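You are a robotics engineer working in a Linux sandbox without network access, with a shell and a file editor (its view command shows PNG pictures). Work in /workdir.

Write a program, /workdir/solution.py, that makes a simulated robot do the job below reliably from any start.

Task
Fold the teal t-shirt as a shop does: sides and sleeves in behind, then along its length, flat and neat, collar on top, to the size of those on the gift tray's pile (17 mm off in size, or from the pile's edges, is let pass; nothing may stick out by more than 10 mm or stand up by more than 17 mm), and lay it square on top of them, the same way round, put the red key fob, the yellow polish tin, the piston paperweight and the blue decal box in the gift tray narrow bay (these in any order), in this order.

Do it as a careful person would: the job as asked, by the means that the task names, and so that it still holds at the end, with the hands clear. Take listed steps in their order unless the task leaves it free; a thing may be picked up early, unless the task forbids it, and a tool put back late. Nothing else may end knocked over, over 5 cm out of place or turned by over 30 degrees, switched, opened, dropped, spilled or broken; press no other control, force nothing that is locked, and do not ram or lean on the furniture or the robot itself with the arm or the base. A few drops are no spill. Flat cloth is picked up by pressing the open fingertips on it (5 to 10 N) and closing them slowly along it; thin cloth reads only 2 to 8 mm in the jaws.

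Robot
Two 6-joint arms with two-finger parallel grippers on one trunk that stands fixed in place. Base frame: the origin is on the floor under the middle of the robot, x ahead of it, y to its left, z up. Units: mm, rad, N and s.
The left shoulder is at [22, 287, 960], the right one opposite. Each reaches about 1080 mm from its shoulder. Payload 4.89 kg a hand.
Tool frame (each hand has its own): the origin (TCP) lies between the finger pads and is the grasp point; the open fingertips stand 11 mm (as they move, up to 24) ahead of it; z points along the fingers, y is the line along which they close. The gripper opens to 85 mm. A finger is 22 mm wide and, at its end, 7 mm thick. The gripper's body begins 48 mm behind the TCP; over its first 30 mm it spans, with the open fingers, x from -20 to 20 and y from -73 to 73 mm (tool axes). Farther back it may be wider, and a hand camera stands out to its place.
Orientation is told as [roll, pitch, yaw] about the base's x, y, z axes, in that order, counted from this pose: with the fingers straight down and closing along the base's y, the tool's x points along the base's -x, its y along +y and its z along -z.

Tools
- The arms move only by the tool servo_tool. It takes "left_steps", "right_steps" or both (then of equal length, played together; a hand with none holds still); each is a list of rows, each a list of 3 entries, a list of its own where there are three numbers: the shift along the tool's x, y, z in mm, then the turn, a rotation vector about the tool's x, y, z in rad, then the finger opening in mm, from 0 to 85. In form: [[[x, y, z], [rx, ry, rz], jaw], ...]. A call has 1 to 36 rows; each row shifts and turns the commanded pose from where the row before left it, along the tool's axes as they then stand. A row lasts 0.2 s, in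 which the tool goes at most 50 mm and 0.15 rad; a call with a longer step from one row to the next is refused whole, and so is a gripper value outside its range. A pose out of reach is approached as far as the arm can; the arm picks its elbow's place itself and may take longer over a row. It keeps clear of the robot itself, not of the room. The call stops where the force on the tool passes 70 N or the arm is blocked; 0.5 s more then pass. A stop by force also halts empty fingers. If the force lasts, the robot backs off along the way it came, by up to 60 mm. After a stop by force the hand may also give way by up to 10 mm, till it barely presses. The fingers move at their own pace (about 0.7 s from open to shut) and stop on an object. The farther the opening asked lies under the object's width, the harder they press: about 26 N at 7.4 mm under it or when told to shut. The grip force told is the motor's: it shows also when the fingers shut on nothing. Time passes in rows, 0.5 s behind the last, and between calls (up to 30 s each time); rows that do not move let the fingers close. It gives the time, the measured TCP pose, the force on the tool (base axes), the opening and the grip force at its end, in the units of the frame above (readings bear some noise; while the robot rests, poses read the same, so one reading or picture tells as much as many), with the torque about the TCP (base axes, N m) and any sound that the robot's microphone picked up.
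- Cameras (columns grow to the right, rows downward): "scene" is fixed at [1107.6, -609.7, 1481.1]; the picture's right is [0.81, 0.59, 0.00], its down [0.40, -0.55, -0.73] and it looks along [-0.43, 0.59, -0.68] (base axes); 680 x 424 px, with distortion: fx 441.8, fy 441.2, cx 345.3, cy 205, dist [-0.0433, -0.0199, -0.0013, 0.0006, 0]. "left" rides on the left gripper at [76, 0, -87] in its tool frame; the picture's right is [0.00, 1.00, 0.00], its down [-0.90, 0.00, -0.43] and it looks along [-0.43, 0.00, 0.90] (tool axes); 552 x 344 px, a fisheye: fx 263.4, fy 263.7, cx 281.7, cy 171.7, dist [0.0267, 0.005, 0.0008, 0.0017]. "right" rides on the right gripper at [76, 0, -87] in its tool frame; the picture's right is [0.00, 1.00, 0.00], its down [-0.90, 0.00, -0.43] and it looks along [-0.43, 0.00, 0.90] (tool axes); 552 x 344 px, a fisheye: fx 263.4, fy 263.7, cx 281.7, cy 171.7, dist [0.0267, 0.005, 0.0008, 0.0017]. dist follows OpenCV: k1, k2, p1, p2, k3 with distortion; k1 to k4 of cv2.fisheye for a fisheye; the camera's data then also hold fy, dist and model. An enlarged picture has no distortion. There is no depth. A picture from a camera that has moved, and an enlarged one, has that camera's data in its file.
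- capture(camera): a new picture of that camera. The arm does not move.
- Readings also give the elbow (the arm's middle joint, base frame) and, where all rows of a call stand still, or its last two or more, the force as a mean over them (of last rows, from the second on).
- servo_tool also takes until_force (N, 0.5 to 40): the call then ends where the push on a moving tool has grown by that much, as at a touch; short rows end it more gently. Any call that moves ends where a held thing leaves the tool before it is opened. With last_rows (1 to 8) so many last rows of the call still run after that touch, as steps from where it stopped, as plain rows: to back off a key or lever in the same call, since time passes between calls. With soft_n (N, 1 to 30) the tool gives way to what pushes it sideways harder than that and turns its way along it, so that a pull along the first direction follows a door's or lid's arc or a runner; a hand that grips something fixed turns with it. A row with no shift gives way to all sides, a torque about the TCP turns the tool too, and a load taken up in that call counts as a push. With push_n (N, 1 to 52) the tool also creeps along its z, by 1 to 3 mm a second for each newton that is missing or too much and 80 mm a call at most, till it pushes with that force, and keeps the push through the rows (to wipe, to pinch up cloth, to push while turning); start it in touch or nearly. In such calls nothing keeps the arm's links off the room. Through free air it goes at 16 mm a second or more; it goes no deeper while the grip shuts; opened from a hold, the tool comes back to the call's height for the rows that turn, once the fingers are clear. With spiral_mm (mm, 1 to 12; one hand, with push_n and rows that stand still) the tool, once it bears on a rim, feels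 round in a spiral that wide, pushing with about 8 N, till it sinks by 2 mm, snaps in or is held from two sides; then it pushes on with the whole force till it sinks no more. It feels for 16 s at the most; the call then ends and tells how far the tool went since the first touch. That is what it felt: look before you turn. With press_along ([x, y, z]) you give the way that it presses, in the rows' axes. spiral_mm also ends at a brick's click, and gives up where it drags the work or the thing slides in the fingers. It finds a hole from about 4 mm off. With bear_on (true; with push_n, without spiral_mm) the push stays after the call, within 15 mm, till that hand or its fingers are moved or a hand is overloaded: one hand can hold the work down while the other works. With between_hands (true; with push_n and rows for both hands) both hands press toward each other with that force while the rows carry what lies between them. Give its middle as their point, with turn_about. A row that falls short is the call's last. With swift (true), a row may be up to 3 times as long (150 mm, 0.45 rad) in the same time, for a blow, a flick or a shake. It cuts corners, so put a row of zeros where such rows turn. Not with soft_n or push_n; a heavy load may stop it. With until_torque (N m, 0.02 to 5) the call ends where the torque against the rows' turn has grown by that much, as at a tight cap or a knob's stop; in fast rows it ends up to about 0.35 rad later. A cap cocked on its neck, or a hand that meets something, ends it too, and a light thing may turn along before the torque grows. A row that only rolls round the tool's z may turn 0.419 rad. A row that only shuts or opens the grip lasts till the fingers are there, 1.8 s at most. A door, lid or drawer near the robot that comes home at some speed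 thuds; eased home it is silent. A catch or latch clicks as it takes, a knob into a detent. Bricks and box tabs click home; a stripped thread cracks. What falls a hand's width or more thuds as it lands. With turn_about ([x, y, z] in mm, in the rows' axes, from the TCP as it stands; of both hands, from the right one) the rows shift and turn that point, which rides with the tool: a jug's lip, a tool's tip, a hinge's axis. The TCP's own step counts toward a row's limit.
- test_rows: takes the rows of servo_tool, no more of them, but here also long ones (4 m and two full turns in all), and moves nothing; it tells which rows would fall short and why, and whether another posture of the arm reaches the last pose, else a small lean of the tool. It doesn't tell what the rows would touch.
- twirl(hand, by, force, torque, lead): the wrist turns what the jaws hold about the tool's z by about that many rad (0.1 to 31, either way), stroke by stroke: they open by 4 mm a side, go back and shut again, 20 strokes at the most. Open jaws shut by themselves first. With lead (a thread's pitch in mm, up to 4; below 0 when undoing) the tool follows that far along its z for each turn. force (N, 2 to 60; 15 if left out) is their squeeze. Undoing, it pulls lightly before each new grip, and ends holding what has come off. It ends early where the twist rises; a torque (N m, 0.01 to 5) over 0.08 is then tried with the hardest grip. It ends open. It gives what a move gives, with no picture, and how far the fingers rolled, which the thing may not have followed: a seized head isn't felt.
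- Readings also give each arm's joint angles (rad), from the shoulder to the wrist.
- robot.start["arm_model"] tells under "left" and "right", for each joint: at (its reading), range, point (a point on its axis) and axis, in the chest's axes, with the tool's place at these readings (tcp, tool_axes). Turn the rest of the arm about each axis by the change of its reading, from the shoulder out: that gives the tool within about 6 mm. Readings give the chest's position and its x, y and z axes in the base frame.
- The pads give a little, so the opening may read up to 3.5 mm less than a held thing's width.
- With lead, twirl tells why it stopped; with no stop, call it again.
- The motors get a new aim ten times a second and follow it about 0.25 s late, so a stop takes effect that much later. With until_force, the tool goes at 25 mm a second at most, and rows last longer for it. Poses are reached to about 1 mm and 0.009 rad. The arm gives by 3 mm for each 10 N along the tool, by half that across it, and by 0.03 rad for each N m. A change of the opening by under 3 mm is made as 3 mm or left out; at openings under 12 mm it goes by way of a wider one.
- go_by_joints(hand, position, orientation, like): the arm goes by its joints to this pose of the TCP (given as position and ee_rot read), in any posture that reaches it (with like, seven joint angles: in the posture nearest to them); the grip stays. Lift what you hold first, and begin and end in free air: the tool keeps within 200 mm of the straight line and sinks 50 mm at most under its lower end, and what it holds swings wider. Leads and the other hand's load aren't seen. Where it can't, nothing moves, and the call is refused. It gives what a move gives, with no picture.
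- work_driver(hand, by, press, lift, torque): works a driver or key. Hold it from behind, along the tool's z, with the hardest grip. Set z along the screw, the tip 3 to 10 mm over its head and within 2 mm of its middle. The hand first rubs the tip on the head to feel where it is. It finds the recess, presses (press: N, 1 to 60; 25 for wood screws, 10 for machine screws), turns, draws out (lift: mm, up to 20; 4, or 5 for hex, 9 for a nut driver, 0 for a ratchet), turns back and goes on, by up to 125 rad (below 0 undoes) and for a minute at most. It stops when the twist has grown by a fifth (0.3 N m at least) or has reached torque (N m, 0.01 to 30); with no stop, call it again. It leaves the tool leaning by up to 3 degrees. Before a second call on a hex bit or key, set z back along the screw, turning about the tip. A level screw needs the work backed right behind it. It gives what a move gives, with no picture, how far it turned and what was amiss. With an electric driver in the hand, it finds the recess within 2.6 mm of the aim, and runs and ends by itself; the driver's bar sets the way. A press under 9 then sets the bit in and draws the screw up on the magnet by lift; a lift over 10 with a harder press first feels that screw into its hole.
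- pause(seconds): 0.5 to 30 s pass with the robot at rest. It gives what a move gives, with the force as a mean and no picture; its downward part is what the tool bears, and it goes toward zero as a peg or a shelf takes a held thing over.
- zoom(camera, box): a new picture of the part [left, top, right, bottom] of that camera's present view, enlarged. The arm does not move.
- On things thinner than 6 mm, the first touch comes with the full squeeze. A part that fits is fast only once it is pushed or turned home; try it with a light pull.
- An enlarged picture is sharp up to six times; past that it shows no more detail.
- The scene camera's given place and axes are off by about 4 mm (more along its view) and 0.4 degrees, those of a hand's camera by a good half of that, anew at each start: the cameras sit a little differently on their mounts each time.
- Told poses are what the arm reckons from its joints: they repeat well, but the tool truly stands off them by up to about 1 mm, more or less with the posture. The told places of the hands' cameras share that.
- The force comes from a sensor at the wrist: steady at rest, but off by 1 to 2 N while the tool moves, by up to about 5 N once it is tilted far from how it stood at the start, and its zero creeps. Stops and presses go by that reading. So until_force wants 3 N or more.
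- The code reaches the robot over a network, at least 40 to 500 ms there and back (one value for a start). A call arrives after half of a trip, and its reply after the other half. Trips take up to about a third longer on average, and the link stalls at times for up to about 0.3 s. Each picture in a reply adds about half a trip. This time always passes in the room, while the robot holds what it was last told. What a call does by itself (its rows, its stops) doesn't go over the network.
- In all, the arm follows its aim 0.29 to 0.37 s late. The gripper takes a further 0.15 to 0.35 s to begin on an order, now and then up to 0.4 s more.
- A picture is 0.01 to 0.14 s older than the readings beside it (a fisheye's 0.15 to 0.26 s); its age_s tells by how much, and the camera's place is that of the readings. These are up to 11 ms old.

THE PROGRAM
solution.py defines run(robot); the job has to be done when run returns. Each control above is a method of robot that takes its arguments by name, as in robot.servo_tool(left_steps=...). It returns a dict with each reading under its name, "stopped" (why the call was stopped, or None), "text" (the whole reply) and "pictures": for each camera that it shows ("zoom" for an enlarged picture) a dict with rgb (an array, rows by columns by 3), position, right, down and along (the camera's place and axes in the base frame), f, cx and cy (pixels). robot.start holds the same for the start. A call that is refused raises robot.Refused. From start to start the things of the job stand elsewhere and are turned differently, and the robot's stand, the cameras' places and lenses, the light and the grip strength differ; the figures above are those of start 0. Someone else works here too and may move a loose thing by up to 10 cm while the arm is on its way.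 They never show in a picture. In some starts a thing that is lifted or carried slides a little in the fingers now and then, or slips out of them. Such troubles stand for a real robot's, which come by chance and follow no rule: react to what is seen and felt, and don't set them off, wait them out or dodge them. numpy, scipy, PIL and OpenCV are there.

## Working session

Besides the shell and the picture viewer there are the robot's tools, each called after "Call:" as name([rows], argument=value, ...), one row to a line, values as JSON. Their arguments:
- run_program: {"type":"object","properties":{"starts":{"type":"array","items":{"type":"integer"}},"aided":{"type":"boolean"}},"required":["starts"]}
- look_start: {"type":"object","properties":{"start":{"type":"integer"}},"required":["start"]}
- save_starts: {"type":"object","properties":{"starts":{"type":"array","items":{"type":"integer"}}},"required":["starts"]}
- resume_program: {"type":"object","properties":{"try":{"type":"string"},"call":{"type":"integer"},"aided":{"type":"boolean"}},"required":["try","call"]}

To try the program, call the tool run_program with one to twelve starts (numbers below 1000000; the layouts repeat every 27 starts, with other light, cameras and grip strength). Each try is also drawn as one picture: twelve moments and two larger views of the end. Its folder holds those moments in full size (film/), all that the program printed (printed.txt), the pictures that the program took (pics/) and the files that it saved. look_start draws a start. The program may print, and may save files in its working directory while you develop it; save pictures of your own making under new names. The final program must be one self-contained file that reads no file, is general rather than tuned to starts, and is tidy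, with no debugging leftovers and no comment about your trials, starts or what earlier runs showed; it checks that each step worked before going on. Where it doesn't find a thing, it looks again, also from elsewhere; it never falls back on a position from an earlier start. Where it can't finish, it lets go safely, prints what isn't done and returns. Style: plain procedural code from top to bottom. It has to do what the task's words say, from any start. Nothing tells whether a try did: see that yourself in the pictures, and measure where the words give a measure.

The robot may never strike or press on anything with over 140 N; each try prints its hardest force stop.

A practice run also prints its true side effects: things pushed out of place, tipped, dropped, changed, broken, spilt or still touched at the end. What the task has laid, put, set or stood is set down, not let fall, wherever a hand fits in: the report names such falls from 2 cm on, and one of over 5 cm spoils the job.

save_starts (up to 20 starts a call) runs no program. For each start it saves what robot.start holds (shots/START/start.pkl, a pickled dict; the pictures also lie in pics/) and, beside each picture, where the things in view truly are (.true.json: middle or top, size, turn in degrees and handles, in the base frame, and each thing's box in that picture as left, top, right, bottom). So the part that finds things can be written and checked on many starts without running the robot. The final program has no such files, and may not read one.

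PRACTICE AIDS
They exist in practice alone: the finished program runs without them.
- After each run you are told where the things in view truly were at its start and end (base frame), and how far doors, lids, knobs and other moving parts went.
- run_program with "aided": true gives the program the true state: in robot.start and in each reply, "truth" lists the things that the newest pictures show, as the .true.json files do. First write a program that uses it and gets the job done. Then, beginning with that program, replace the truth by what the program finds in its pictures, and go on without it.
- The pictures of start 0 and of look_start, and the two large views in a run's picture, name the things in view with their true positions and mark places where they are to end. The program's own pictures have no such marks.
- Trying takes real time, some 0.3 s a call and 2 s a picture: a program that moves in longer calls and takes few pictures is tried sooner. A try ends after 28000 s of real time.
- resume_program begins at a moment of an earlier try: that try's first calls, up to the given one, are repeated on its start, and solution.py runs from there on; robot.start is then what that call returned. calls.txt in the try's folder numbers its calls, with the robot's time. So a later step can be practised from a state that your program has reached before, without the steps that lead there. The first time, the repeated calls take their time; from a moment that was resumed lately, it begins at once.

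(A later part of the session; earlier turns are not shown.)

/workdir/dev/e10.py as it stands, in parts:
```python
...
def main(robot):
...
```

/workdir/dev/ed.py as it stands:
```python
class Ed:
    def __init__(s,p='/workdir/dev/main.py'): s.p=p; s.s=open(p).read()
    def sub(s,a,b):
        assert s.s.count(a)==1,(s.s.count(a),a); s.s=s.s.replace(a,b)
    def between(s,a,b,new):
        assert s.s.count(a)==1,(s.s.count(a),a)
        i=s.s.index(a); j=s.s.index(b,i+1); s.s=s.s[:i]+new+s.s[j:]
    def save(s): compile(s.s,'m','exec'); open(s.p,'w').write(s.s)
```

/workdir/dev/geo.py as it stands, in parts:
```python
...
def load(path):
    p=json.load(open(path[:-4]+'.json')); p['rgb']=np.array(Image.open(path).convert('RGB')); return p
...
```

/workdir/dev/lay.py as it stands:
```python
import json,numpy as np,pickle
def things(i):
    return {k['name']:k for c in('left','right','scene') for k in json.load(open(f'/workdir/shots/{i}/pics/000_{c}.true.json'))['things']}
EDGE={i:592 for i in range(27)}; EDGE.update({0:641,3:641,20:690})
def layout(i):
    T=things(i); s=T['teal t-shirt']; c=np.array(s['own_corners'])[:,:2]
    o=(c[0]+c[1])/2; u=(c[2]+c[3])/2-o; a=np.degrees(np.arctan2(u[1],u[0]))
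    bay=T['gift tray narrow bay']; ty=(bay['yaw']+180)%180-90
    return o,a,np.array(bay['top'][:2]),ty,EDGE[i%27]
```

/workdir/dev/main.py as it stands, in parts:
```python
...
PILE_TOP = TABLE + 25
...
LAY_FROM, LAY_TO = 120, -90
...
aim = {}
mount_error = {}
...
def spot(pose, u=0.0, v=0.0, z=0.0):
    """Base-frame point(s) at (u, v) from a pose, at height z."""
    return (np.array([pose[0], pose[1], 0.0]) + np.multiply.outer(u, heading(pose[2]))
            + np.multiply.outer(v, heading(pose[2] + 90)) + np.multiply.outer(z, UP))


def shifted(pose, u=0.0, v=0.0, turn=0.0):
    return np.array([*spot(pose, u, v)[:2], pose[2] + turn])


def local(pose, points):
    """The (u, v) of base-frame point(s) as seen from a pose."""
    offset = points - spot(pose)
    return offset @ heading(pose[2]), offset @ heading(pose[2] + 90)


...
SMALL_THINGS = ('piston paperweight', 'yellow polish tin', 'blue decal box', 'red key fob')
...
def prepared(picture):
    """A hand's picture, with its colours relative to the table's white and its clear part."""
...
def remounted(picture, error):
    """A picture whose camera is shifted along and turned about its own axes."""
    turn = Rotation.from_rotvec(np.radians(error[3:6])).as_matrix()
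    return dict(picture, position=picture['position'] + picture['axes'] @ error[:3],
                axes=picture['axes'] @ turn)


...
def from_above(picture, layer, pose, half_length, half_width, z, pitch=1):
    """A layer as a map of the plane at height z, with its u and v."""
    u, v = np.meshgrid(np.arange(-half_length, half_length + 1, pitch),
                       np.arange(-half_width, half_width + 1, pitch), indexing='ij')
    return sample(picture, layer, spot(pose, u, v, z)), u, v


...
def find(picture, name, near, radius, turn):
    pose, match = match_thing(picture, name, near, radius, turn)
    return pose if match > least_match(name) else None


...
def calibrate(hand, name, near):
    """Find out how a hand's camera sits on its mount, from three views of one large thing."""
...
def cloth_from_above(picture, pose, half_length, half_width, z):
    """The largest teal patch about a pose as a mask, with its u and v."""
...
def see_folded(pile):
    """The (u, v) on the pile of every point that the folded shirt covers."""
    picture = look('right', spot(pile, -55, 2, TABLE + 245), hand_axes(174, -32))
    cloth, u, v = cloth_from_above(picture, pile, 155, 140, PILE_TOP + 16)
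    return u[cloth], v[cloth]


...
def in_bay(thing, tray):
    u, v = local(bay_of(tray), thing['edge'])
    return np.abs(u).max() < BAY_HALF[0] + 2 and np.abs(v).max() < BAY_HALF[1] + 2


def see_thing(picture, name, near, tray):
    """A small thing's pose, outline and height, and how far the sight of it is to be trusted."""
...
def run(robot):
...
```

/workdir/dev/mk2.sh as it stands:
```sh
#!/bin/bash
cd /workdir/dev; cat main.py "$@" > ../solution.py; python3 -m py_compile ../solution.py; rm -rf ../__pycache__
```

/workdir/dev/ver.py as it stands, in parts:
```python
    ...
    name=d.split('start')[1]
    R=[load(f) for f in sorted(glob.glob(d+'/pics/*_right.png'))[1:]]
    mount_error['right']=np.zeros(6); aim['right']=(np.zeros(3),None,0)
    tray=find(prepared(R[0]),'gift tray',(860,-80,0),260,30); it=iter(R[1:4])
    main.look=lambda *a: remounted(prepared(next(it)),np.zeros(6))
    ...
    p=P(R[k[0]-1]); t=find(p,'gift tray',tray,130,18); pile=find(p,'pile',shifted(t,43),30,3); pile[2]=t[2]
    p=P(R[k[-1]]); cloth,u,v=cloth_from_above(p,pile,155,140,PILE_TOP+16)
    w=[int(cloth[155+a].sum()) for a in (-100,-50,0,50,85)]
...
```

View /workdir/dev/o.png

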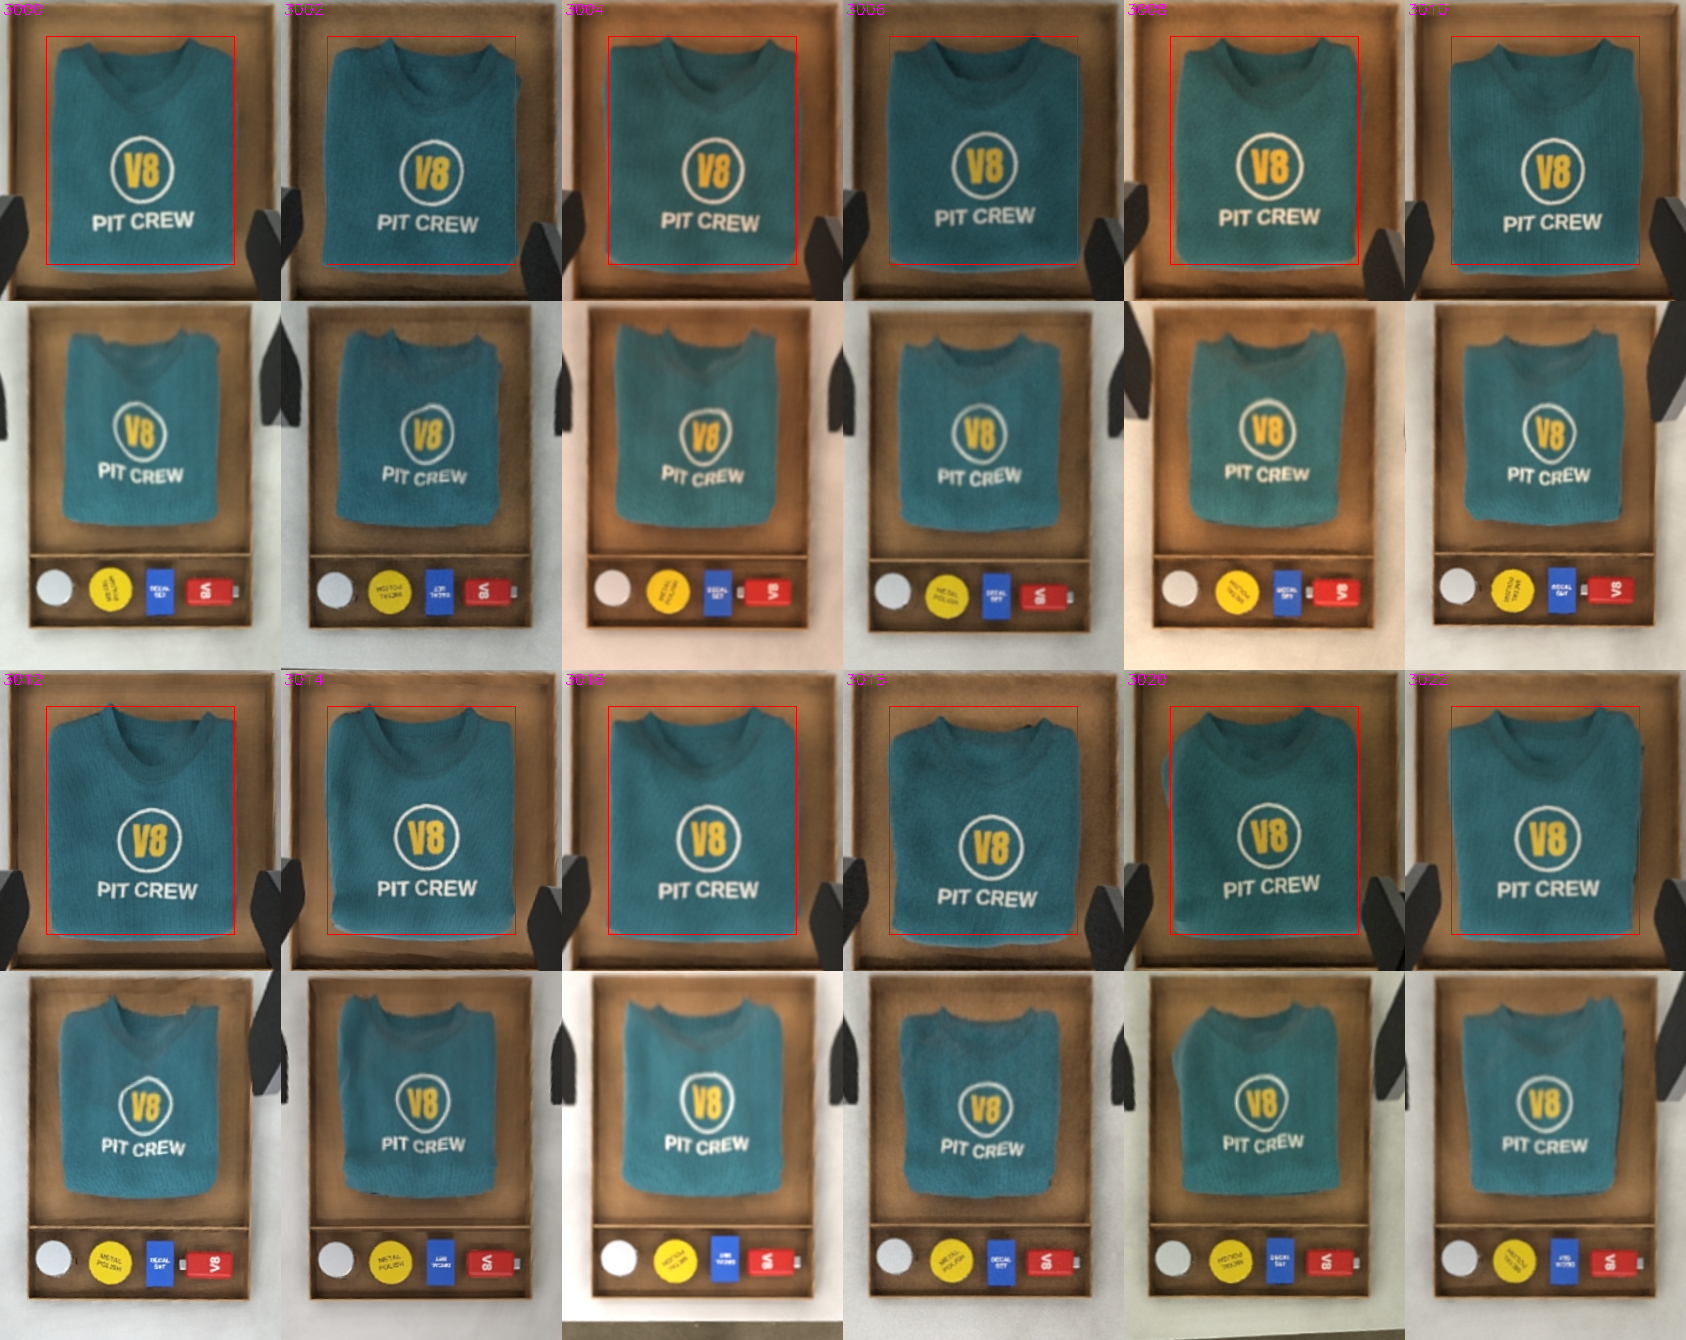

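```bash
cd /workdir/dev; sed -e 's/p=P(R\[k\[-1\]\]); cloth/for kk in k:\n      p=P(R[kk]); cloth/' ver.py > /dev/null; cat > ver2.py <<'EOF'
import glob,sys,os
from geo import load
import main
from main import *
ims=[]
for nm in sys.argv[1:]:
    d=glob.glob(f'../runs/{nm}')[0]; name=d.split('start')[1]
    R=[load(f) for f in sorted(glob.glob(d+'/pics/*_right.png'))[1:]]
    mount_error['right']=np.zeros(6); aim['right']=(np.zeros(3),None,0)
    tray=find(prepared(R[0]),'gift tray',(860,-80,0),260,30); it=iter(R[1:4])
    main.look=lambda *a: remounted(prepared(next(it)),np.zeros(6))
    calibrate('right','gift tray',tray); P=lambda p: remounted(prepared(p),mount_error['right'])
    y0=np.sign(R[0]['right'][1]); k=[i for i,p in enumerate(R) if p['right'][1]*y0<-.9]
    p=P(R[k[0]-1]); t=find(p,'gift tray',tray,130,18); pile=find(p,'pile',shifted(t,43),30,3); pile[2]=t[2]
    for i in k:
        p=P(R[i]); cloth,u,v=cloth_from_above(p,pile,155,140,PILE_TOP+16)
        print(name,'u',u[cloth].min(),u[cloth].max(),'v',v[cloth].min(),v[cloth].max())
        im=np.ascontiguousarray(from_above(p,p['rgb'],pile,150,140,PILE_TOP+12)[0]); cv2.rectangle(im,(46,36),(234,264),(255,0,0),1)
        im=np.ascontiguousarray(im[::-1,::-1]); cv2.putText(im,name,(2,14),0,.5,(255,0,255),1); ims.append(im)
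n=6
while len(ims)%n: ims.append(ims[0]*0)
cv2.imwrite('o.png',np.vstack([np.hstack(ims[i:i+n]) for i in range(0,len(ims),n)])[...,::-1])
EOF
python3 ver2.py 034_start3002 034_start3020 034_start3018 034_start3010 034_start3014 034_start3012 034_start3004
```

```text
3002 u -122 109 v -104 99
3002 u -122 108 v -99 98
3002 u -122 108 v -96 97
3002 u -122 109 v -96 97
3020 u -117 110 v -96 104
3020 u -117 110 v -96 99
3020 u -117 110 v -95 99
3020 u -117 110 v -94 99
3018 u -124 99 v -101 94
3018 u -124 100 v -94 93
3010 u -123 105 v -97 98
3010 u -123 107 v -94 93
3014 u -118 112 v -90 97
3014 u -117 112 v -90 94
3012 u -118 113 v -106 97
3012 u -118 113 v -94 92
3004 u -120 110 v -107 102
3004 u -121 110 v -95 96
```

View /workdir/dev/o.png

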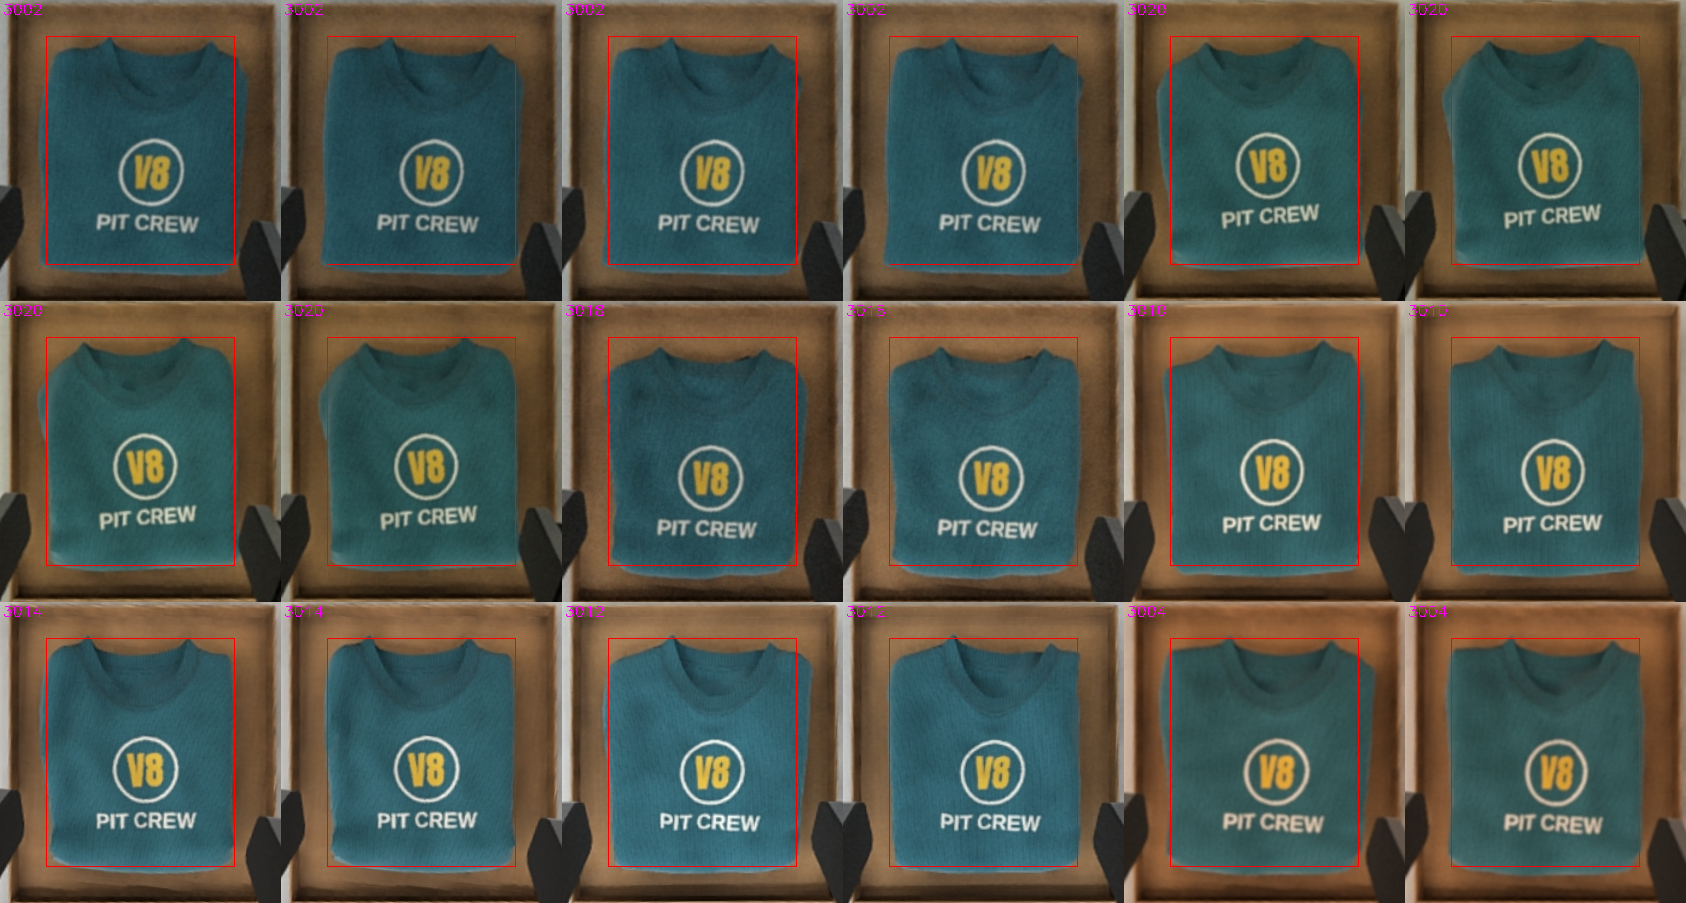

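```bash
cd /workdir/dev; cat > e31.py <<'EOF'
from ed import Ed
e=Ed()
e.sub("LAY_FROM, LAY_TO = 120, -90","LAY_FROM, LAY_TO = 124, -86")
e.sub('''    u, v = see_folded(pile)
    for _ in range(3):
''','''    u, v = see_folded(pile)
    for allowed in (2, 5, 7):
''')
e.sub("PILE_HALF[1] + 2 or not edges","PILE_HALF[1] + allowed or not edges")
e.save()
EOF
cp main.py main_034.py; PYTHONPATH=. python3 e31.py; diff main.py main_034.py; timeout 550 python3 mock2.py 0 3 6 20 13 17 2>&1 | grep -v "Not quite" | cut -c1-200
cat > hist.py <<'EOF'
"""Where the small things were in each survey of an unaided run."""
import glob,sys
from geo import load
import main
from main import *
for d in sorted(glob.glob(f'../runs/{sys.argv[1]}'),key=lambda d:int(d.split('start')[1])):
    R=[load(f) for f in sorted(glob.glob(d+'/pics/*_right.png'))[1:]]
    y0=np.sign(R[0]['right'][1]); k=[i for i,p in enumerate(R) if p['right'][1]*y0<-.9]
    R=[prepared(p) for p in R[k[-1]+1:]]; tray=find(R[-2],'gift tray',(860,-80,0),260,30)
    if tray is None: tray=find(R[0],'gift tray',(860,-80,0),260,30)
    S=[]
    for p in R:
        first=abs(local(tray,np.array(p['position']))[1])<60
        if first: S.append({}); 
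        for n in SMALL_THINGS:
            t=see_thing(p,n,np.array([p['position'][0]+76,p['position'][1],0]),tray)
            if t and (n not in S[-1] or t['trust']>S[-1][n]['trust']): S[-1][n]=t
        S[-1]['n']=S[-1].get('n',0)+1
    S=[s for s in S if s['n']>1]; out=[]
    for a,b in zip(S,S[1:]):
        ch=[]
        for n in SMALL_THINGS:
            if n in a and n in b:
                m=np.linalg.norm(a[n]['pose'][:2]-b[n]['pose'][:2])
                if m>12: ch.append(n.split()[0]+(':bay' if in_bay(b[n],tray) else ':moved %d to %d,%d%s'%(m,*local(tray,spot(b[n]['pose'])),'' if b[n]['flat'] else ' tilted')))
            else: ch.append(n.split()[0]+':unseen')
        out.append('+'.join(ch) or 'nothing')
    print(d.split('start')[1],' | '.join(out),flush=True)
EOF
python3 hist.py '034_start*'
```

```text
42c42
< LAY_FROM, LAY_TO = 124, -86
---
> LAY_FROM, LAY_TO = 120, -90
769c769
<     for allowed in (2, 5, 7):
---
>     for _ in range(3):
773c773
<         if np.abs(v).max() <= PILE_HALF[1] + allowed or not edges:
---
>         if np.abs(v).max() <= PILE_HALF[1] + 2 or not edges:
0 t 304 calls 102 [] [('slide', [-20.0, 8.0]), ('itemgap', 56, 'edge', 21), ('slide', [20.0, -8.0]), ('itemgap', 51, 'edge', 41), ('pis', 6, -6, 100, 0, 14, 42), ('yel', 2, -6, 32, 0, 14, 53), ('blu',
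3 t 301 calls 102 [] [('slide', [-88.0, 29.0]), ('itemgap', 71, 'edge', 23), ('slide', [88.0, -29.0]), ('itemgap', 46, 'edge', 112), ('pis', 4, -3, 100, 0, 14, 42), ('yel', 0, -3, 32, 0, 14, 53), ('bl
6 t 292 calls 101 [] [('slide', [-32.0, 9.0]), ('itemgap', 56, 'edge', 92), ('slide', [32.0, -9.0]), ('itemgap', 53, 'edge', 124), ('pis', 0, 0, 100, 12, 14, 42), ('yel', 5, 0, 32, 0, 14, 53), ('blu',
20 t 305 calls 102 [] [('slide', [-47.0, 8.0]), ('itemgap', 58, 'edge', -4), ('slide', [47.0, -8.0]), ('itemgap', 46, 'edge', 44), ('pis', 2, 6, 100, 0, 14, 42), ('yel', 6, 6, 32, 0, 14, 53), ('blu', 
13 t 299 calls 102 [] [('slide', [-81.0, 33.0]), ('itemgap', 18, 'edge', 33), ('slide', [81.0, -33.0]), ('itemgap', 32, 'edge', 113), ('pis', 1, -7, 100, 0, 14, 42), ('yel', 1, -7, 32, 0, 14, 53), ('b
17 t 295 calls 102 [] [('slide', [-35.0, 9.0]), ('itemgap', 33, 'edge', 102), ('slide', [35.0, -9.0]), ('itemgap', 24, 'edge', 137), ('pis', -4, 0, 100, 0, 14, 42), ('yel', 1, 0, 32, 0, 14, 53), ('blu
3000 piston:bay | yellow:bay | blue:bay | red:bay
3002 piston:bay | yellow:bay | blue:bay | red:bay
3004 piston:bay | yellow:bay | blue:bay | red:bay
3006 piston:bay | yellow:bay | blue:bay | red:bay
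3008 piston:bay | yellow:bay | blue:bay | red:bay
3010 piston:bay | yellow:bay | blue:bay | red:bay
3012 piston:bay | yellow:bay | blue:bay | red:bay
3014 piston:bay | yellow:moved 29 to -289,-264 | yellow:moved 123 to -240,-151 | yellow:bay | blue:bay | red:moved 40 to -163,-154 | red:bay
3016 piston:bay | yellow:bay | blue:bay | red:bay
3018 piston:bay | yellow:bay | blue:bay | red:bay
3020 piston:bay | nothing | yellow:bay | blue:bay | red:bay
3022 piston:bay | yellow:bay | blue:bay | red:moved 160 to -151,-157 | red:bay
```

```bash
cd /workdir/dev; ./mk2.sh; cmp main.py ../solution.py && cp main.py main_035.py && echo final-built
```

```text
final-built
```

Call:
run_program(starts=[4023,4024,4026,4029,4031,4033,4036,4037,4039,4041,4043,4049])

```text
start 4023: the program ran to its end; ended at 269 s after 115 calls; force stops 0; side effects: none; picture: runs/035_start4023/film.png
truly, at the start (base frame, mm): teal t-shirt middle [913.0, 400.0, 742.0], its own corners (two of the hem, then the upper outer ends) [[700.0, 589.0, 742.0], [666.0, 258.0, 742.0], [1002.0, 137.0, 743.0], [1053.0, 639.0, 743.0]], the middle of its top edge [1115.0, 379.0, 742.0], 100% lying open; red key fob middle [891.0, -275.0, 748.0], turned -64.0 degrees; gift tray narrow bay top [743.0, -38.0, 744.0], turned -96.0 degrees; yellow polish tin middle [774.0, -271.0, 751.0], turned 122.0 degrees; piston paperweight middle [677.0, -259.0, 759.0], turned 171.0 degrees; blue decal box middle [814.0, -374.0, 750.0], turned -17.0 degrees; gift tray middle [897.0, -53.0, 751.0], turned -96.0 degrees; folded teal t-shirt middle [940.0, -56.0, 754.0], turned -96.0 degrees
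truly, at the end (base frame, mm): teal t-shirt middle [936.0, -54.0, 776.0], its own corners (two of the hem, then the upper outer ends) [[1028.0, -30.0, 771.0], [1007.0, -83.0, 775.0], [984.0, -6.0, 779.0], [987.0, -66.0, 769.0]], the middle of its top edge [1053.0, -65.0, 766.0], 29% lying open; red key fob middle [736.0, -122.0, 752.0], turned -6.0 degrees; gift tray narrow bay top [744.0, -38.0, 744.0], turned -96.0 degrees; yellow polish tin middle [748.0, -3.0, 755.0], turned 117.0 degrees; piston paperweight middle [755.0, 62.0, 763.0], turned 165.0 degrees; blue decal box middle [743.0, -65.0, 754.0], turned -96.0 degrees

start 4024: the program ran to its end; ended at 291 s after 113 calls; force stops 0; side effects: none; picture: runs/035_start4024/film.png
truly, at the start (base frame, mm): teal t-shirt middle [882.0, 374.0, 742.0], its own corners (two of the hem, then the upper outer ends) [[686.0, 581.0, 742.0], [623.0, 254.0, 742.0], [947.0, 104.0, 743.0], [1042.0, 600.0, 743.0]], the middle of its top edge [1081.0, 335.0, 742.0], 100% lying open; red key fob middle [912.0, -321.0, 748.0], turned -43.0 degrees; gift tray narrow bay top [691.0, -116.0, 744.0], turned -87.0 degrees; yellow polish tin middle [721.0, -355.0, 751.0], turned 69.0 degrees; piston paperweight middle [670.0, -445.0, 759.0], turned -108.0 degrees; blue decal box middle [828.0, -350.0, 750.0], turned -64.0 degrees; gift tray middle [846.0, -108.0, 751.0], turned -87.0 degrees
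truly, at the end (base frame, mm): teal t-shirt middle [881.0, -105.0, 777.0], its own corners (two of the hem, then the upper outer ends) [[957.0, -79.0, 775.0], [951.0, -123.0, 774.0], [922.0, -54.0, 786.0], [931.0, -116.0, 775.0]], the middle of its top edge [995.0, -100.0, 766.0], 28% lying open; red key fob middle [697.0, -204.0, 752.0], turned 3.0 degrees; gift tray narrow bay top [691.0, -116.0, 744.0], turned -87.0 degrees; yellow polish tin middle [690.0, -83.0, 755.0], turned 71.0 degrees; piston paperweight middle [687.0, -17.0, 763.0], turned -105.0 degrees; blue decal box middle [692.0, -145.0, 754.0], turned -86.0 degrees

start 4026: the program ran to its end; ended at 334 s after 129 calls; force stops 0; side effects: none; picture: runs/035_start4026/film.png
truly, at the start (base frame, mm): teal t-shirt middle [962.0, 338.0, 742.0], its own corners (two of the hem, then the upper outer ends) [[751.0, 530.0, 742.0], [713.0, 199.0, 742.0], [1048.0, 74.0, 743.0], [1105.0, 576.0, 743.0]], the middle of its top edge [1164.0, 315.0, 742.0], 100% lying open; red key fob middle [901.0, -319.0, 748.0], turned 127.0 degrees; gift tray narrow bay top [807.0, -97.0, 744.0], turned -93.0 degrees; yellow polish tin middle [705.0, -327.0, 751.0], turned 15.0 degrees; piston paperweight middle [757.0, -420.0, 759.0], turned -101.0 degrees; blue decal box middle [910.0, -431.0, 750.0], turned -126.0 degrees
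truly, at the end (base frame, mm): teal t-shirt middle [1000.0, -105.0, 778.0], its own corners (two of the hem, then the upper outer ends) [[1066.0, -79.0, 779.0], [1081.0, -143.0, 770.0], [1056.0, -76.0, 778.0], [1062.0, -95.0, 773.0]], the middle of its top edge [1108.0, -132.0, 766.0], 27% lying open; red key fob middle [805.0, -185.0, 752.0], turned 177.0 degrees; gift tray narrow bay top [808.0, -95.0, 744.0], turned -93.0 degrees; yellow polish tin middle [811.0, -57.0, 755.0], turned 11.0 degrees; piston paperweight middle [815.0, 5.0, 763.0], turned -104.0 degrees; blue decal box middle [806.0, -118.0, 754.0], turned -93.0 degrees

start 4029: the program ran to its end; ended at 279 s after 119 calls; force stops 0; side effects: none; picture: runs/035_start4029/film.png
truly, at the start (base frame, mm): teal t-shirt middle [877.0, 521.0, 742.0], its own corners (two of the hem, then the upper outer ends) [[643.0, 685.0, 742.0], [646.0, 352.0, 742.0], [993.0, 269.0, 743.0], [989.0, 774.0, 743.0]], the middle of its top edge [1079.0, 522.0, 742.0], 100% lying open; red key fob middle [926.0, -183.0, 748.0], turned 99.0 degrees; gift tray narrow bay top [763.0, 61.0, 744.0], turned -90.0 degrees; yellow polish tin middle [649.0, -153.0, 751.0], turned 140.0 degrees; piston paperweight middle [735.0, -177.0, 759.0], turned -135.0 degrees; blue decal box middle [853.0, -312.0, 750.0], turned -103.0 degrees; gift tray middle [918.0, 60.0, 751.0], turned -90.0 degrees
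truly, at the end (base frame, mm): teal t-shirt middle [951.0, 61.0, 778.0], its own corners (two of the hem, then the upper outer ends) [[1013.0, 79.0, 781.0], [1033.0, 23.0, 783.0], [1005.0, 102.0, 792.0], [998.0, 79.0, 772.0]], the middle of its top edge [1060.0, 49.0, 766.0], 28% lying open; red key fob middle [762.0, -24.0, 752.0], turned 179.0 degrees; gift tray narrow bay top [763.0, 61.0, 744.0], turned -91.0 degrees; yellow polish tin middle [763.0, 102.0, 755.0], turned 141.0 degrees; piston paperweight middle [764.0, 165.0, 763.0], turned -136.0 degrees; blue decal box middle [763.0, 41.0, 754.0], turned -90.0 degrees

start 4031: the program ran to its end; ended at 272 s after 108 calls; force stops 0; side effects: none; picture: runs/035_start4031/film.png
truly, at the start (base frame, mm): teal t-shirt middle [889.0, 436.0, 742.0], its own corners (two of the hem, then the upper outer ends) [[675.0, 626.0, 742.0], [641.0, 295.0, 742.0], [976.0, 173.0, 743.0], [1029.0, 675.0, 743.0]], the middle of its top edge [1090.0, 415.0, 742.0], 100% lying open; red key fob middle [817.0, -199.0, 748.0], turned 2.0 degrees; gift tray narrow bay top [691.0, -1.0, 744.0], turned -90.0 degrees; yellow polish tin middle [691.0, -217.0, 751.0], turned -83.0 degrees; piston paperweight middle [715.0, -303.0, 759.0], turned -123.0 degrees; blue decal box middle [852.0, -286.0, 750.0], turned -167.0 degrees; gift tray middle [846.0, -1.0, 751.0], turned -90.0 degrees; folded teal t-shirt middle [889.0, 0.0, 754.0], turned -91.0 degrees
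truly, at the end (base frame, mm): teal t-shirt middle [880.0, 0.0, 776.0], its own corners (two of the hem, then the upper outer ends) [[967.0, 33.0, 773.0], [970.0, -26.0, 769.0], [925.0, 45.0, 779.0], [936.0, 6.0, 770.0]], the middle of its top edge [994.0, -19.0, 767.0], 29% lying open; red key fob middle [691.0, -80.0, 752.0], turned 0.0 degrees; gift tray narrow bay top [691.0, -1.0, 744.0], turned -90.0 degrees; yellow polish tin middle [692.0, 38.0, 755.0], turned -82.0 degrees; piston paperweight middle [692.0, 99.0, 763.0], turned -123.0 degrees; blue decal box middle [690.0, -23.0, 754.0], turned -91.0 degrees

start 4033: the program ran to its end; ended at 317 s after 120 calls; force stops 0; side effects: none; picture: runs/035_start4033/film.png
truly, at the start (base frame, mm): teal t-shirt middle [902.0, 322.0, 742.0], its own corners (two of the hem, then the upper outer ends) [[699.0, 522.0, 742.0], [648.0, 193.0, 742.0], [976.0, 56.0, 743.0], [1054.0, 554.0, 743.0]], the middle of its top edge [1103.0, 291.0, 742.0], 100% lying open; red key fob middle [759.0, -353.0, 748.0], turned -93.0 degrees; gift tray narrow bay top [723.0, -160.0, 744.0], turned -90.0 degrees; yellow polish tin middle [671.0, -371.0, 751.0], turned 95.0 degrees; piston paperweight middle [673.0, -483.0, 759.0], turned -177.0 degrees; blue decal box middle [841.0, -398.0, 750.0], turned 69.0 degrees
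truly, at the end (base frame, mm): teal t-shirt middle [913.0, -156.0, 777.0], its own corners (two of the hem, then the upper outer ends) [[1003.0, -120.0, 779.0], [1001.0, -187.0, 769.0], [951.0, -101.0, 794.0], [971.0, -176.0, 777.0]], the middle of its top edge [1029.0, -144.0, 766.0], 27% lying open; red key fob middle [726.0, -254.0, 752.0], turned -179.0 degrees; gift tray narrow bay top [723.0, -161.0, 744.0], turned -90.0 degrees; yellow polish tin middle [722.0, -127.0, 755.0], turned 95.0 degrees; piston paperweight middle [727.0, -61.0, 763.0], turned -177.0 degrees; blue decal box middle [724.0, -189.0, 754.0], turned 90.0 degrees

start 4036: the program ran to its end; ended at 285 s after 119 calls; force stops 0; side effects: none; picture: runs/035_start4036/film.png
truly, at the start (base frame, mm): teal t-shirt middle [884.0, 294.0, 742.0], its own corners (two of the hem, then the upper outer ends) [[680.0, 493.0, 742.0], [630.0, 164.0, 742.0], [960.0, 27.0, 743.0], [1035.0, 526.0, 743.0]], the middle of its top edge [1085.0, 264.0, 742.0], 100% lying open; red key fob middle [654.0, -385.0, 748.0], turned -13.0 degrees; gift tray narrow bay top [769.0, -139.0, 744.0], turned -97.0 degrees; yellow polish tin middle [645.0, -287.0, 751.0], turned 166.0 degrees; piston paperweight middle [677.0, -513.0, 759.0], turned 1.0 degrees; blue decal box middle [920.0, -424.0, 750.0], turned -70.0 degrees
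truly, at the end (base frame, mm): teal t-shirt middle [959.0, -161.0, 776.0], its own corners (two of the hem, then the upper outer ends) [[1041.0, -149.0, 774.0], [1030.0, -205.0, 778.0], [1016.0, -123.0, 783.0], [1001.0, -173.0, 770.0]], the middle of its top edge [1073.0, -173.0, 766.0], 28% lying open; red key fob middle [761.0, -220.0, 752.0], turned -7.0 degrees; gift tray narrow bay top [770.0, -139.0, 744.0], turned -97.0 degrees; yellow polish tin middle [774.0, -102.0, 755.0], turned 161.0 degrees; piston paperweight middle [784.0, -39.0, 763.0], turned -5.0 degrees; blue decal box middle [767.0, -163.0, 754.0], turned -97.0 degrees

start 4037: the program ran to its end; ended at 281 s after 107 calls; force stops 0; side effects: none; picture: runs/035_start4037/film.png
truly, at the start (base frame, mm): teal t-shirt middle [886.0, 397.0, 742.0], its own corners (two of the hem, then the upper outer ends) [[669.0, 583.0, 742.0], [640.0, 252.0, 742.0], [977.0, 136.0, 743.0], [1022.0, 638.0, 743.0]], the middle of its top edge [1087.0, 379.0, 742.0], 100% lying open; red key fob middle [822.0, -276.0, 748.0], turned -91.0 degrees; gift tray narrow bay top [695.0, -23.0, 744.0], turned -94.0 degrees; yellow polish tin middle [694.0, -374.0, 751.0], turned -166.0 degrees; piston paperweight middle [733.0, -293.0, 759.0], turned -141.0 degrees; blue decal box middle [827.0, -349.0, 750.0], turned 123.0 degrees
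truly, at the end (base frame, mm): teal t-shirt middle [891.0, -33.0, 776.0], its own corners (two of the hem, then the upper outer ends) [[968.0, -35.0, 770.0], [973.0, -61.0, 776.0], [947.0, 7.0, 780.0], [968.0, -41.0, 771.0]], the middle of its top edge [1005.0, -50.0, 766.0], 28% lying open; red key fob middle [691.0, -110.0, 752.0], turned -4.0 degrees; gift tray narrow bay top [695.0, -23.0, 744.0], turned -94.0 degrees; yellow polish tin middle [699.0, 11.0, 755.0], turned -171.0 degrees; piston paperweight middle [704.0, 76.0, 763.0], turned -142.0 degrees; blue decal box middle [693.0, -50.0, 754.0], turned 86.0 degrees

start 4039: the program ran to its end; ended at 270 s after 107 calls; force stops 0; side effects: none; picture: runs/035_start4039/film.png
truly, at the start (base frame, mm): teal t-shirt middle [871.0, 435.0, 742.0], its own corners (two of the hem, then the upper outer ends) [[615.0, 561.0, 742.0], [670.0, 233.0, 742.0], [1025.0, 205.0, 743.0], [942.0, 703.0, 743.0]], the middle of its top edge [1071.0, 468.0, 742.0], 100% lying open; red key fob middle [799.0, -249.0, 748.0], turned -98.0 degrees; gift tray narrow bay top [702.0, -62.0, 744.0], turned -83.0 degrees; yellow polish tin middle [691.0, -287.0, 751.0], turned 133.0 degrees; piston paperweight middle [762.0, -408.0, 759.0], turned -124.0 degrees; blue decal box middle [855.0, -329.0, 750.0], turned 113.0 degrees
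truly, at the end (base frame, mm): teal t-shirt middle [894.0, -36.0, 777.0], its own corners (two of the hem, then the upper outer ends) [[963.0, -26.0, 772.0], [967.0, -37.0, 776.0], [931.0, 25.0, 787.0], [946.0, -34.0, 774.0]], the middle of its top edge [1013.0, -24.0, 766.0], 28% lying open; red key fob middle [716.0, -156.0, 752.0], turned -173.0 degrees; gift tray narrow bay top [702.0, -62.0, 744.0], turned -83.0 degrees; yellow polish tin middle [698.0, -30.0, 755.0], turned 140.0 degrees; piston paperweight middle [692.0, 37.0, 763.0], turned -117.0 degrees; blue decal box middle [707.0, -91.0, 754.0], turned 97.0 degrees

start 4041: the program ran to its end; ended at 260 s after 107 calls; force stops 0; side effects: none; picture: runs/035_start4041/film.png
truly, at the start (base frame, mm): teal t-shirt middle [857.0, 367.0, 742.0], its own corners (two of the hem, then the upper outer ends) [[628.0, 537.0, 742.0], [623.0, 204.0, 742.0], [968.0, 113.0, 743.0], [975.0, 618.0, 743.0]], the middle of its top edge [1060.0, 364.0, 742.0], 100% lying open; red key fob middle [948.0, -339.0, 748.0], turned -95.0 degrees; gift tray narrow bay top [712.0, -104.0, 744.0], turned -87.0 degrees; yellow polish tin middle [746.0, -321.0, 751.0], turned 7.0 degrees; piston paperweight middle [688.0, -397.0, 759.0], turned 9.0 degrees; blue decal box middle [869.0, -437.0, 750.0], turned -157.0 degrees
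truly, at the end (base frame, mm): teal t-shirt middle [905.0, -91.0, 776.0], its own corners (two of the hem, then the upper outer ends) [[986.0, -62.0, 775.0], [977.0, -110.0, 779.0], [949.0, -50.0, 786.0], [963.0, -69.0, 773.0]], the middle of its top edge [1020.0, -91.0, 766.0], 28% lying open; red key fob middle [715.0, -108.0, 752.0], turned -87.0 degrees; gift tray narrow bay top [712.0, -104.0, 744.0], turned -87.0 degrees; yellow polish tin middle [715.0, -169.0, 755.0], turned 13.0 degrees; piston paperweight middle [707.0, -4.0, 763.0], turned 12.0 degrees; blue decal box middle [709.0, -56.0, 754.0], turned -86.0 degrees

start 4043: the program ran to its end; ended at 290 s after 119 calls; force stops 0; side effects: none; picture: runs/035_start4043/film.png
truly, at the start (base frame, mm): teal t-shirt middle [962.0, 443.0, 742.0], its own corners (two of the hem, then the upper outer ends) [[739.0, 621.0, 742.0], [722.0, 288.0, 742.0], [1064.0, 185.0, 743.0], [1089.0, 689.0, 743.0]], the middle of its top edge [1165.0, 432.0, 742.0], 100% lying open; red key fob middle [950.0, -273.0, 748.0], turned -138.0 degrees; gift tray narrow bay top [795.0, -64.0, 744.0], turned -84.0 degrees; yellow polish tin middle [837.0, -273.0, 751.0], turned -144.0 degrees; piston paperweight middle [747.0, -362.0, 759.0], turned 17.0 degrees; blue decal box middle [889.0, -363.0, 750.0], turned -3.0 degrees
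truly, at the end (base frame, mm): teal t-shirt middle [990.0, -35.0, 776.0], its own corners (two of the hem, then the upper outer ends) [[1076.0, 4.0, 774.0], [1054.0, -54.0, 781.0], [1034.0, 20.0, 781.0], [1056.0, -43.0, 771.0]], the middle of its top edge [1101.0, -15.0, 766.0], 27% lying open; red key fob middle [810.0, -152.0, 752.0], turned -173.0 degrees; gift tray narrow bay top [797.0, -64.0, 744.0], turned -83.0 degrees; yellow polish tin middle [792.0, -25.0, 755.0], turned -138.0 degrees; piston paperweight middle [787.0, 36.0, 763.0], turned 24.0 degrees; blue decal box middle [801.0, -86.0, 754.0], turned -82.0 degrees

start 4049: the program ran to its end; ended at 276 s after 118 calls; force stops 0; side effects: none; picture: runs/035_start4049/film.png
truly, at the start (base frame, mm): teal t-shirt middle [900.0, 409.0, 742.0], its own corners (two of the hem, then the upper outer ends) [[635.0, 514.0, 742.0], [716.0, 191.0, 742.0], [1073.0, 192.0, 743.0], [950.0, 681.0, 743.0]], the middle of its top edge [1097.0, 458.0, 742.0], 100% lying open; red key fob middle [762.0, -237.0, 748.0], turned -84.0 degrees; gift tray narrow bay top [674.0, -48.0, 744.0], turned -90.0 degrees; yellow polish tin middle [677.0, -283.0, 751.0], turned -7.0 degrees; piston paperweight middle [790.0, -343.0, 759.0], turned 147.0 degrees; blue decal box middle [683.0, -367.0, 750.0], turned 90.0 degrees; gift tray middle [830.0, -49.0, 751.0], turned -90.0 degrees; folded teal t-shirt middle [872.0, -48.0, 754.0], turned -91.0 degrees
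truly, at the end (base frame, mm): teal t-shirt middle [862.0, -51.0, 777.0], its own corners (two of the hem, then the upper outer ends) [[945.0, -44.0, 769.0], [951.0, -91.0, 769.0], [917.0, -2.0, 789.0], [903.0, -79.0, 770.0]], the middle of its top edge [977.0, -57.0, 766.0], 28% lying open; red key fob middle [675.0, -129.0, 752.0], turned 0.0 degrees; gift tray narrow bay top [674.0, -48.0, 744.0], turned -90.0 degrees; yellow polish tin middle [675.0, -12.0, 755.0], turned -8.0 degrees; piston paperweight middle [677.0, 51.0, 763.0], turned 147.0 degrees; blue decal box middle [675.0, -74.0, 754.0], turned 90.0 degrees
```

```bash
cd /workdir/dev; cmp main.py ../solution.py && echo same; python3 ver.py 035; python3 hist.py '035_start*'
```

```text
same
4023 squarings 0 u -114 116 v -94 96 size 230 190 widths [163, 173, 179, 190, 183] | printed: ''
4024 squarings 0 u -114 112 v -96 93 size 226 189 widths [176, 181, 186, 189, 183] | printed: ''
4026 squarings 1 u -116 110 v -91 95 size 226 186 widths [180, 180, 183, 178, 165] | printed: ''
4029 squarings 1 u -115 109 v -96 95 size 224 191 widths [175, 179, 186, 189, 181] | printed: ''
4031 squarings 1 u -115 111 v -94 97 size 226 191 widths [178, 183, 186, 190, 180] | printed: ''
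4033 squarings 1 u -115 116 v -88 91 size 231 179 widths [165, 173, 179, 173, 159] | printed: ''
4036 squarings 1 u -115 112 v -95 93 size 227 188 widths [176, 181, 186, 188, 179] | printed: ''
4037 squarings 1 u -113 115 v -94 95 size 228 189 widths [170, 177, 184, 189, 186] | printed: ''
4039 squarings 1 u -114 119 v -91 94 size 233 185 widths [163, 171, 178, 185, 180] | printed: ''
4041 squarings 1 u -115 113 v -96 95 size 228 191 widths [171, 181, 187, 189, 188] | printed: ''
4043 squarings 0 u -112 115 v -92 95 size 227 187 widths [161, 170, 178, 187, 186] | printed: ''
4049 squarings 1 u -116 111 v -95 91 size 227 186 widths [172, 178, 184, 184, 176] | printed: ''
4023 piston:bay | yellow:bay | blue:bay | red:bay
4024 piston:bay | yellow:bay | blue:moved 57 to -21,-182 | blue:bay | red:bay
4026 piston:bay | yellow:bay | blue:bay | red:moved 59 to -42,-274 | red:bay
4029 piston:bay | yellow:bay | blue:bay | red:bay
4031 piston:bay | yellow:bay | blue:bay | red:bay
4033 piston:bay | yellow:bay | blue:bay | red:bay
4036 piston:bay | yellow:bay | blue:bay | red:bay
4037 piston:bay | yellow:bay | blue:bay | red:bay
4039 piston:bay | yellow:bay | blue:bay | red:bay
4041 piston:bay | yellow:bay | blue:bay | red:bay
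4043 piston:bay | yellow:bay | blue:bay | red:bay
4049 piston:bay | yellow:bay | blue:bay | red:moved 103 to -153,-130 | red:bay
```

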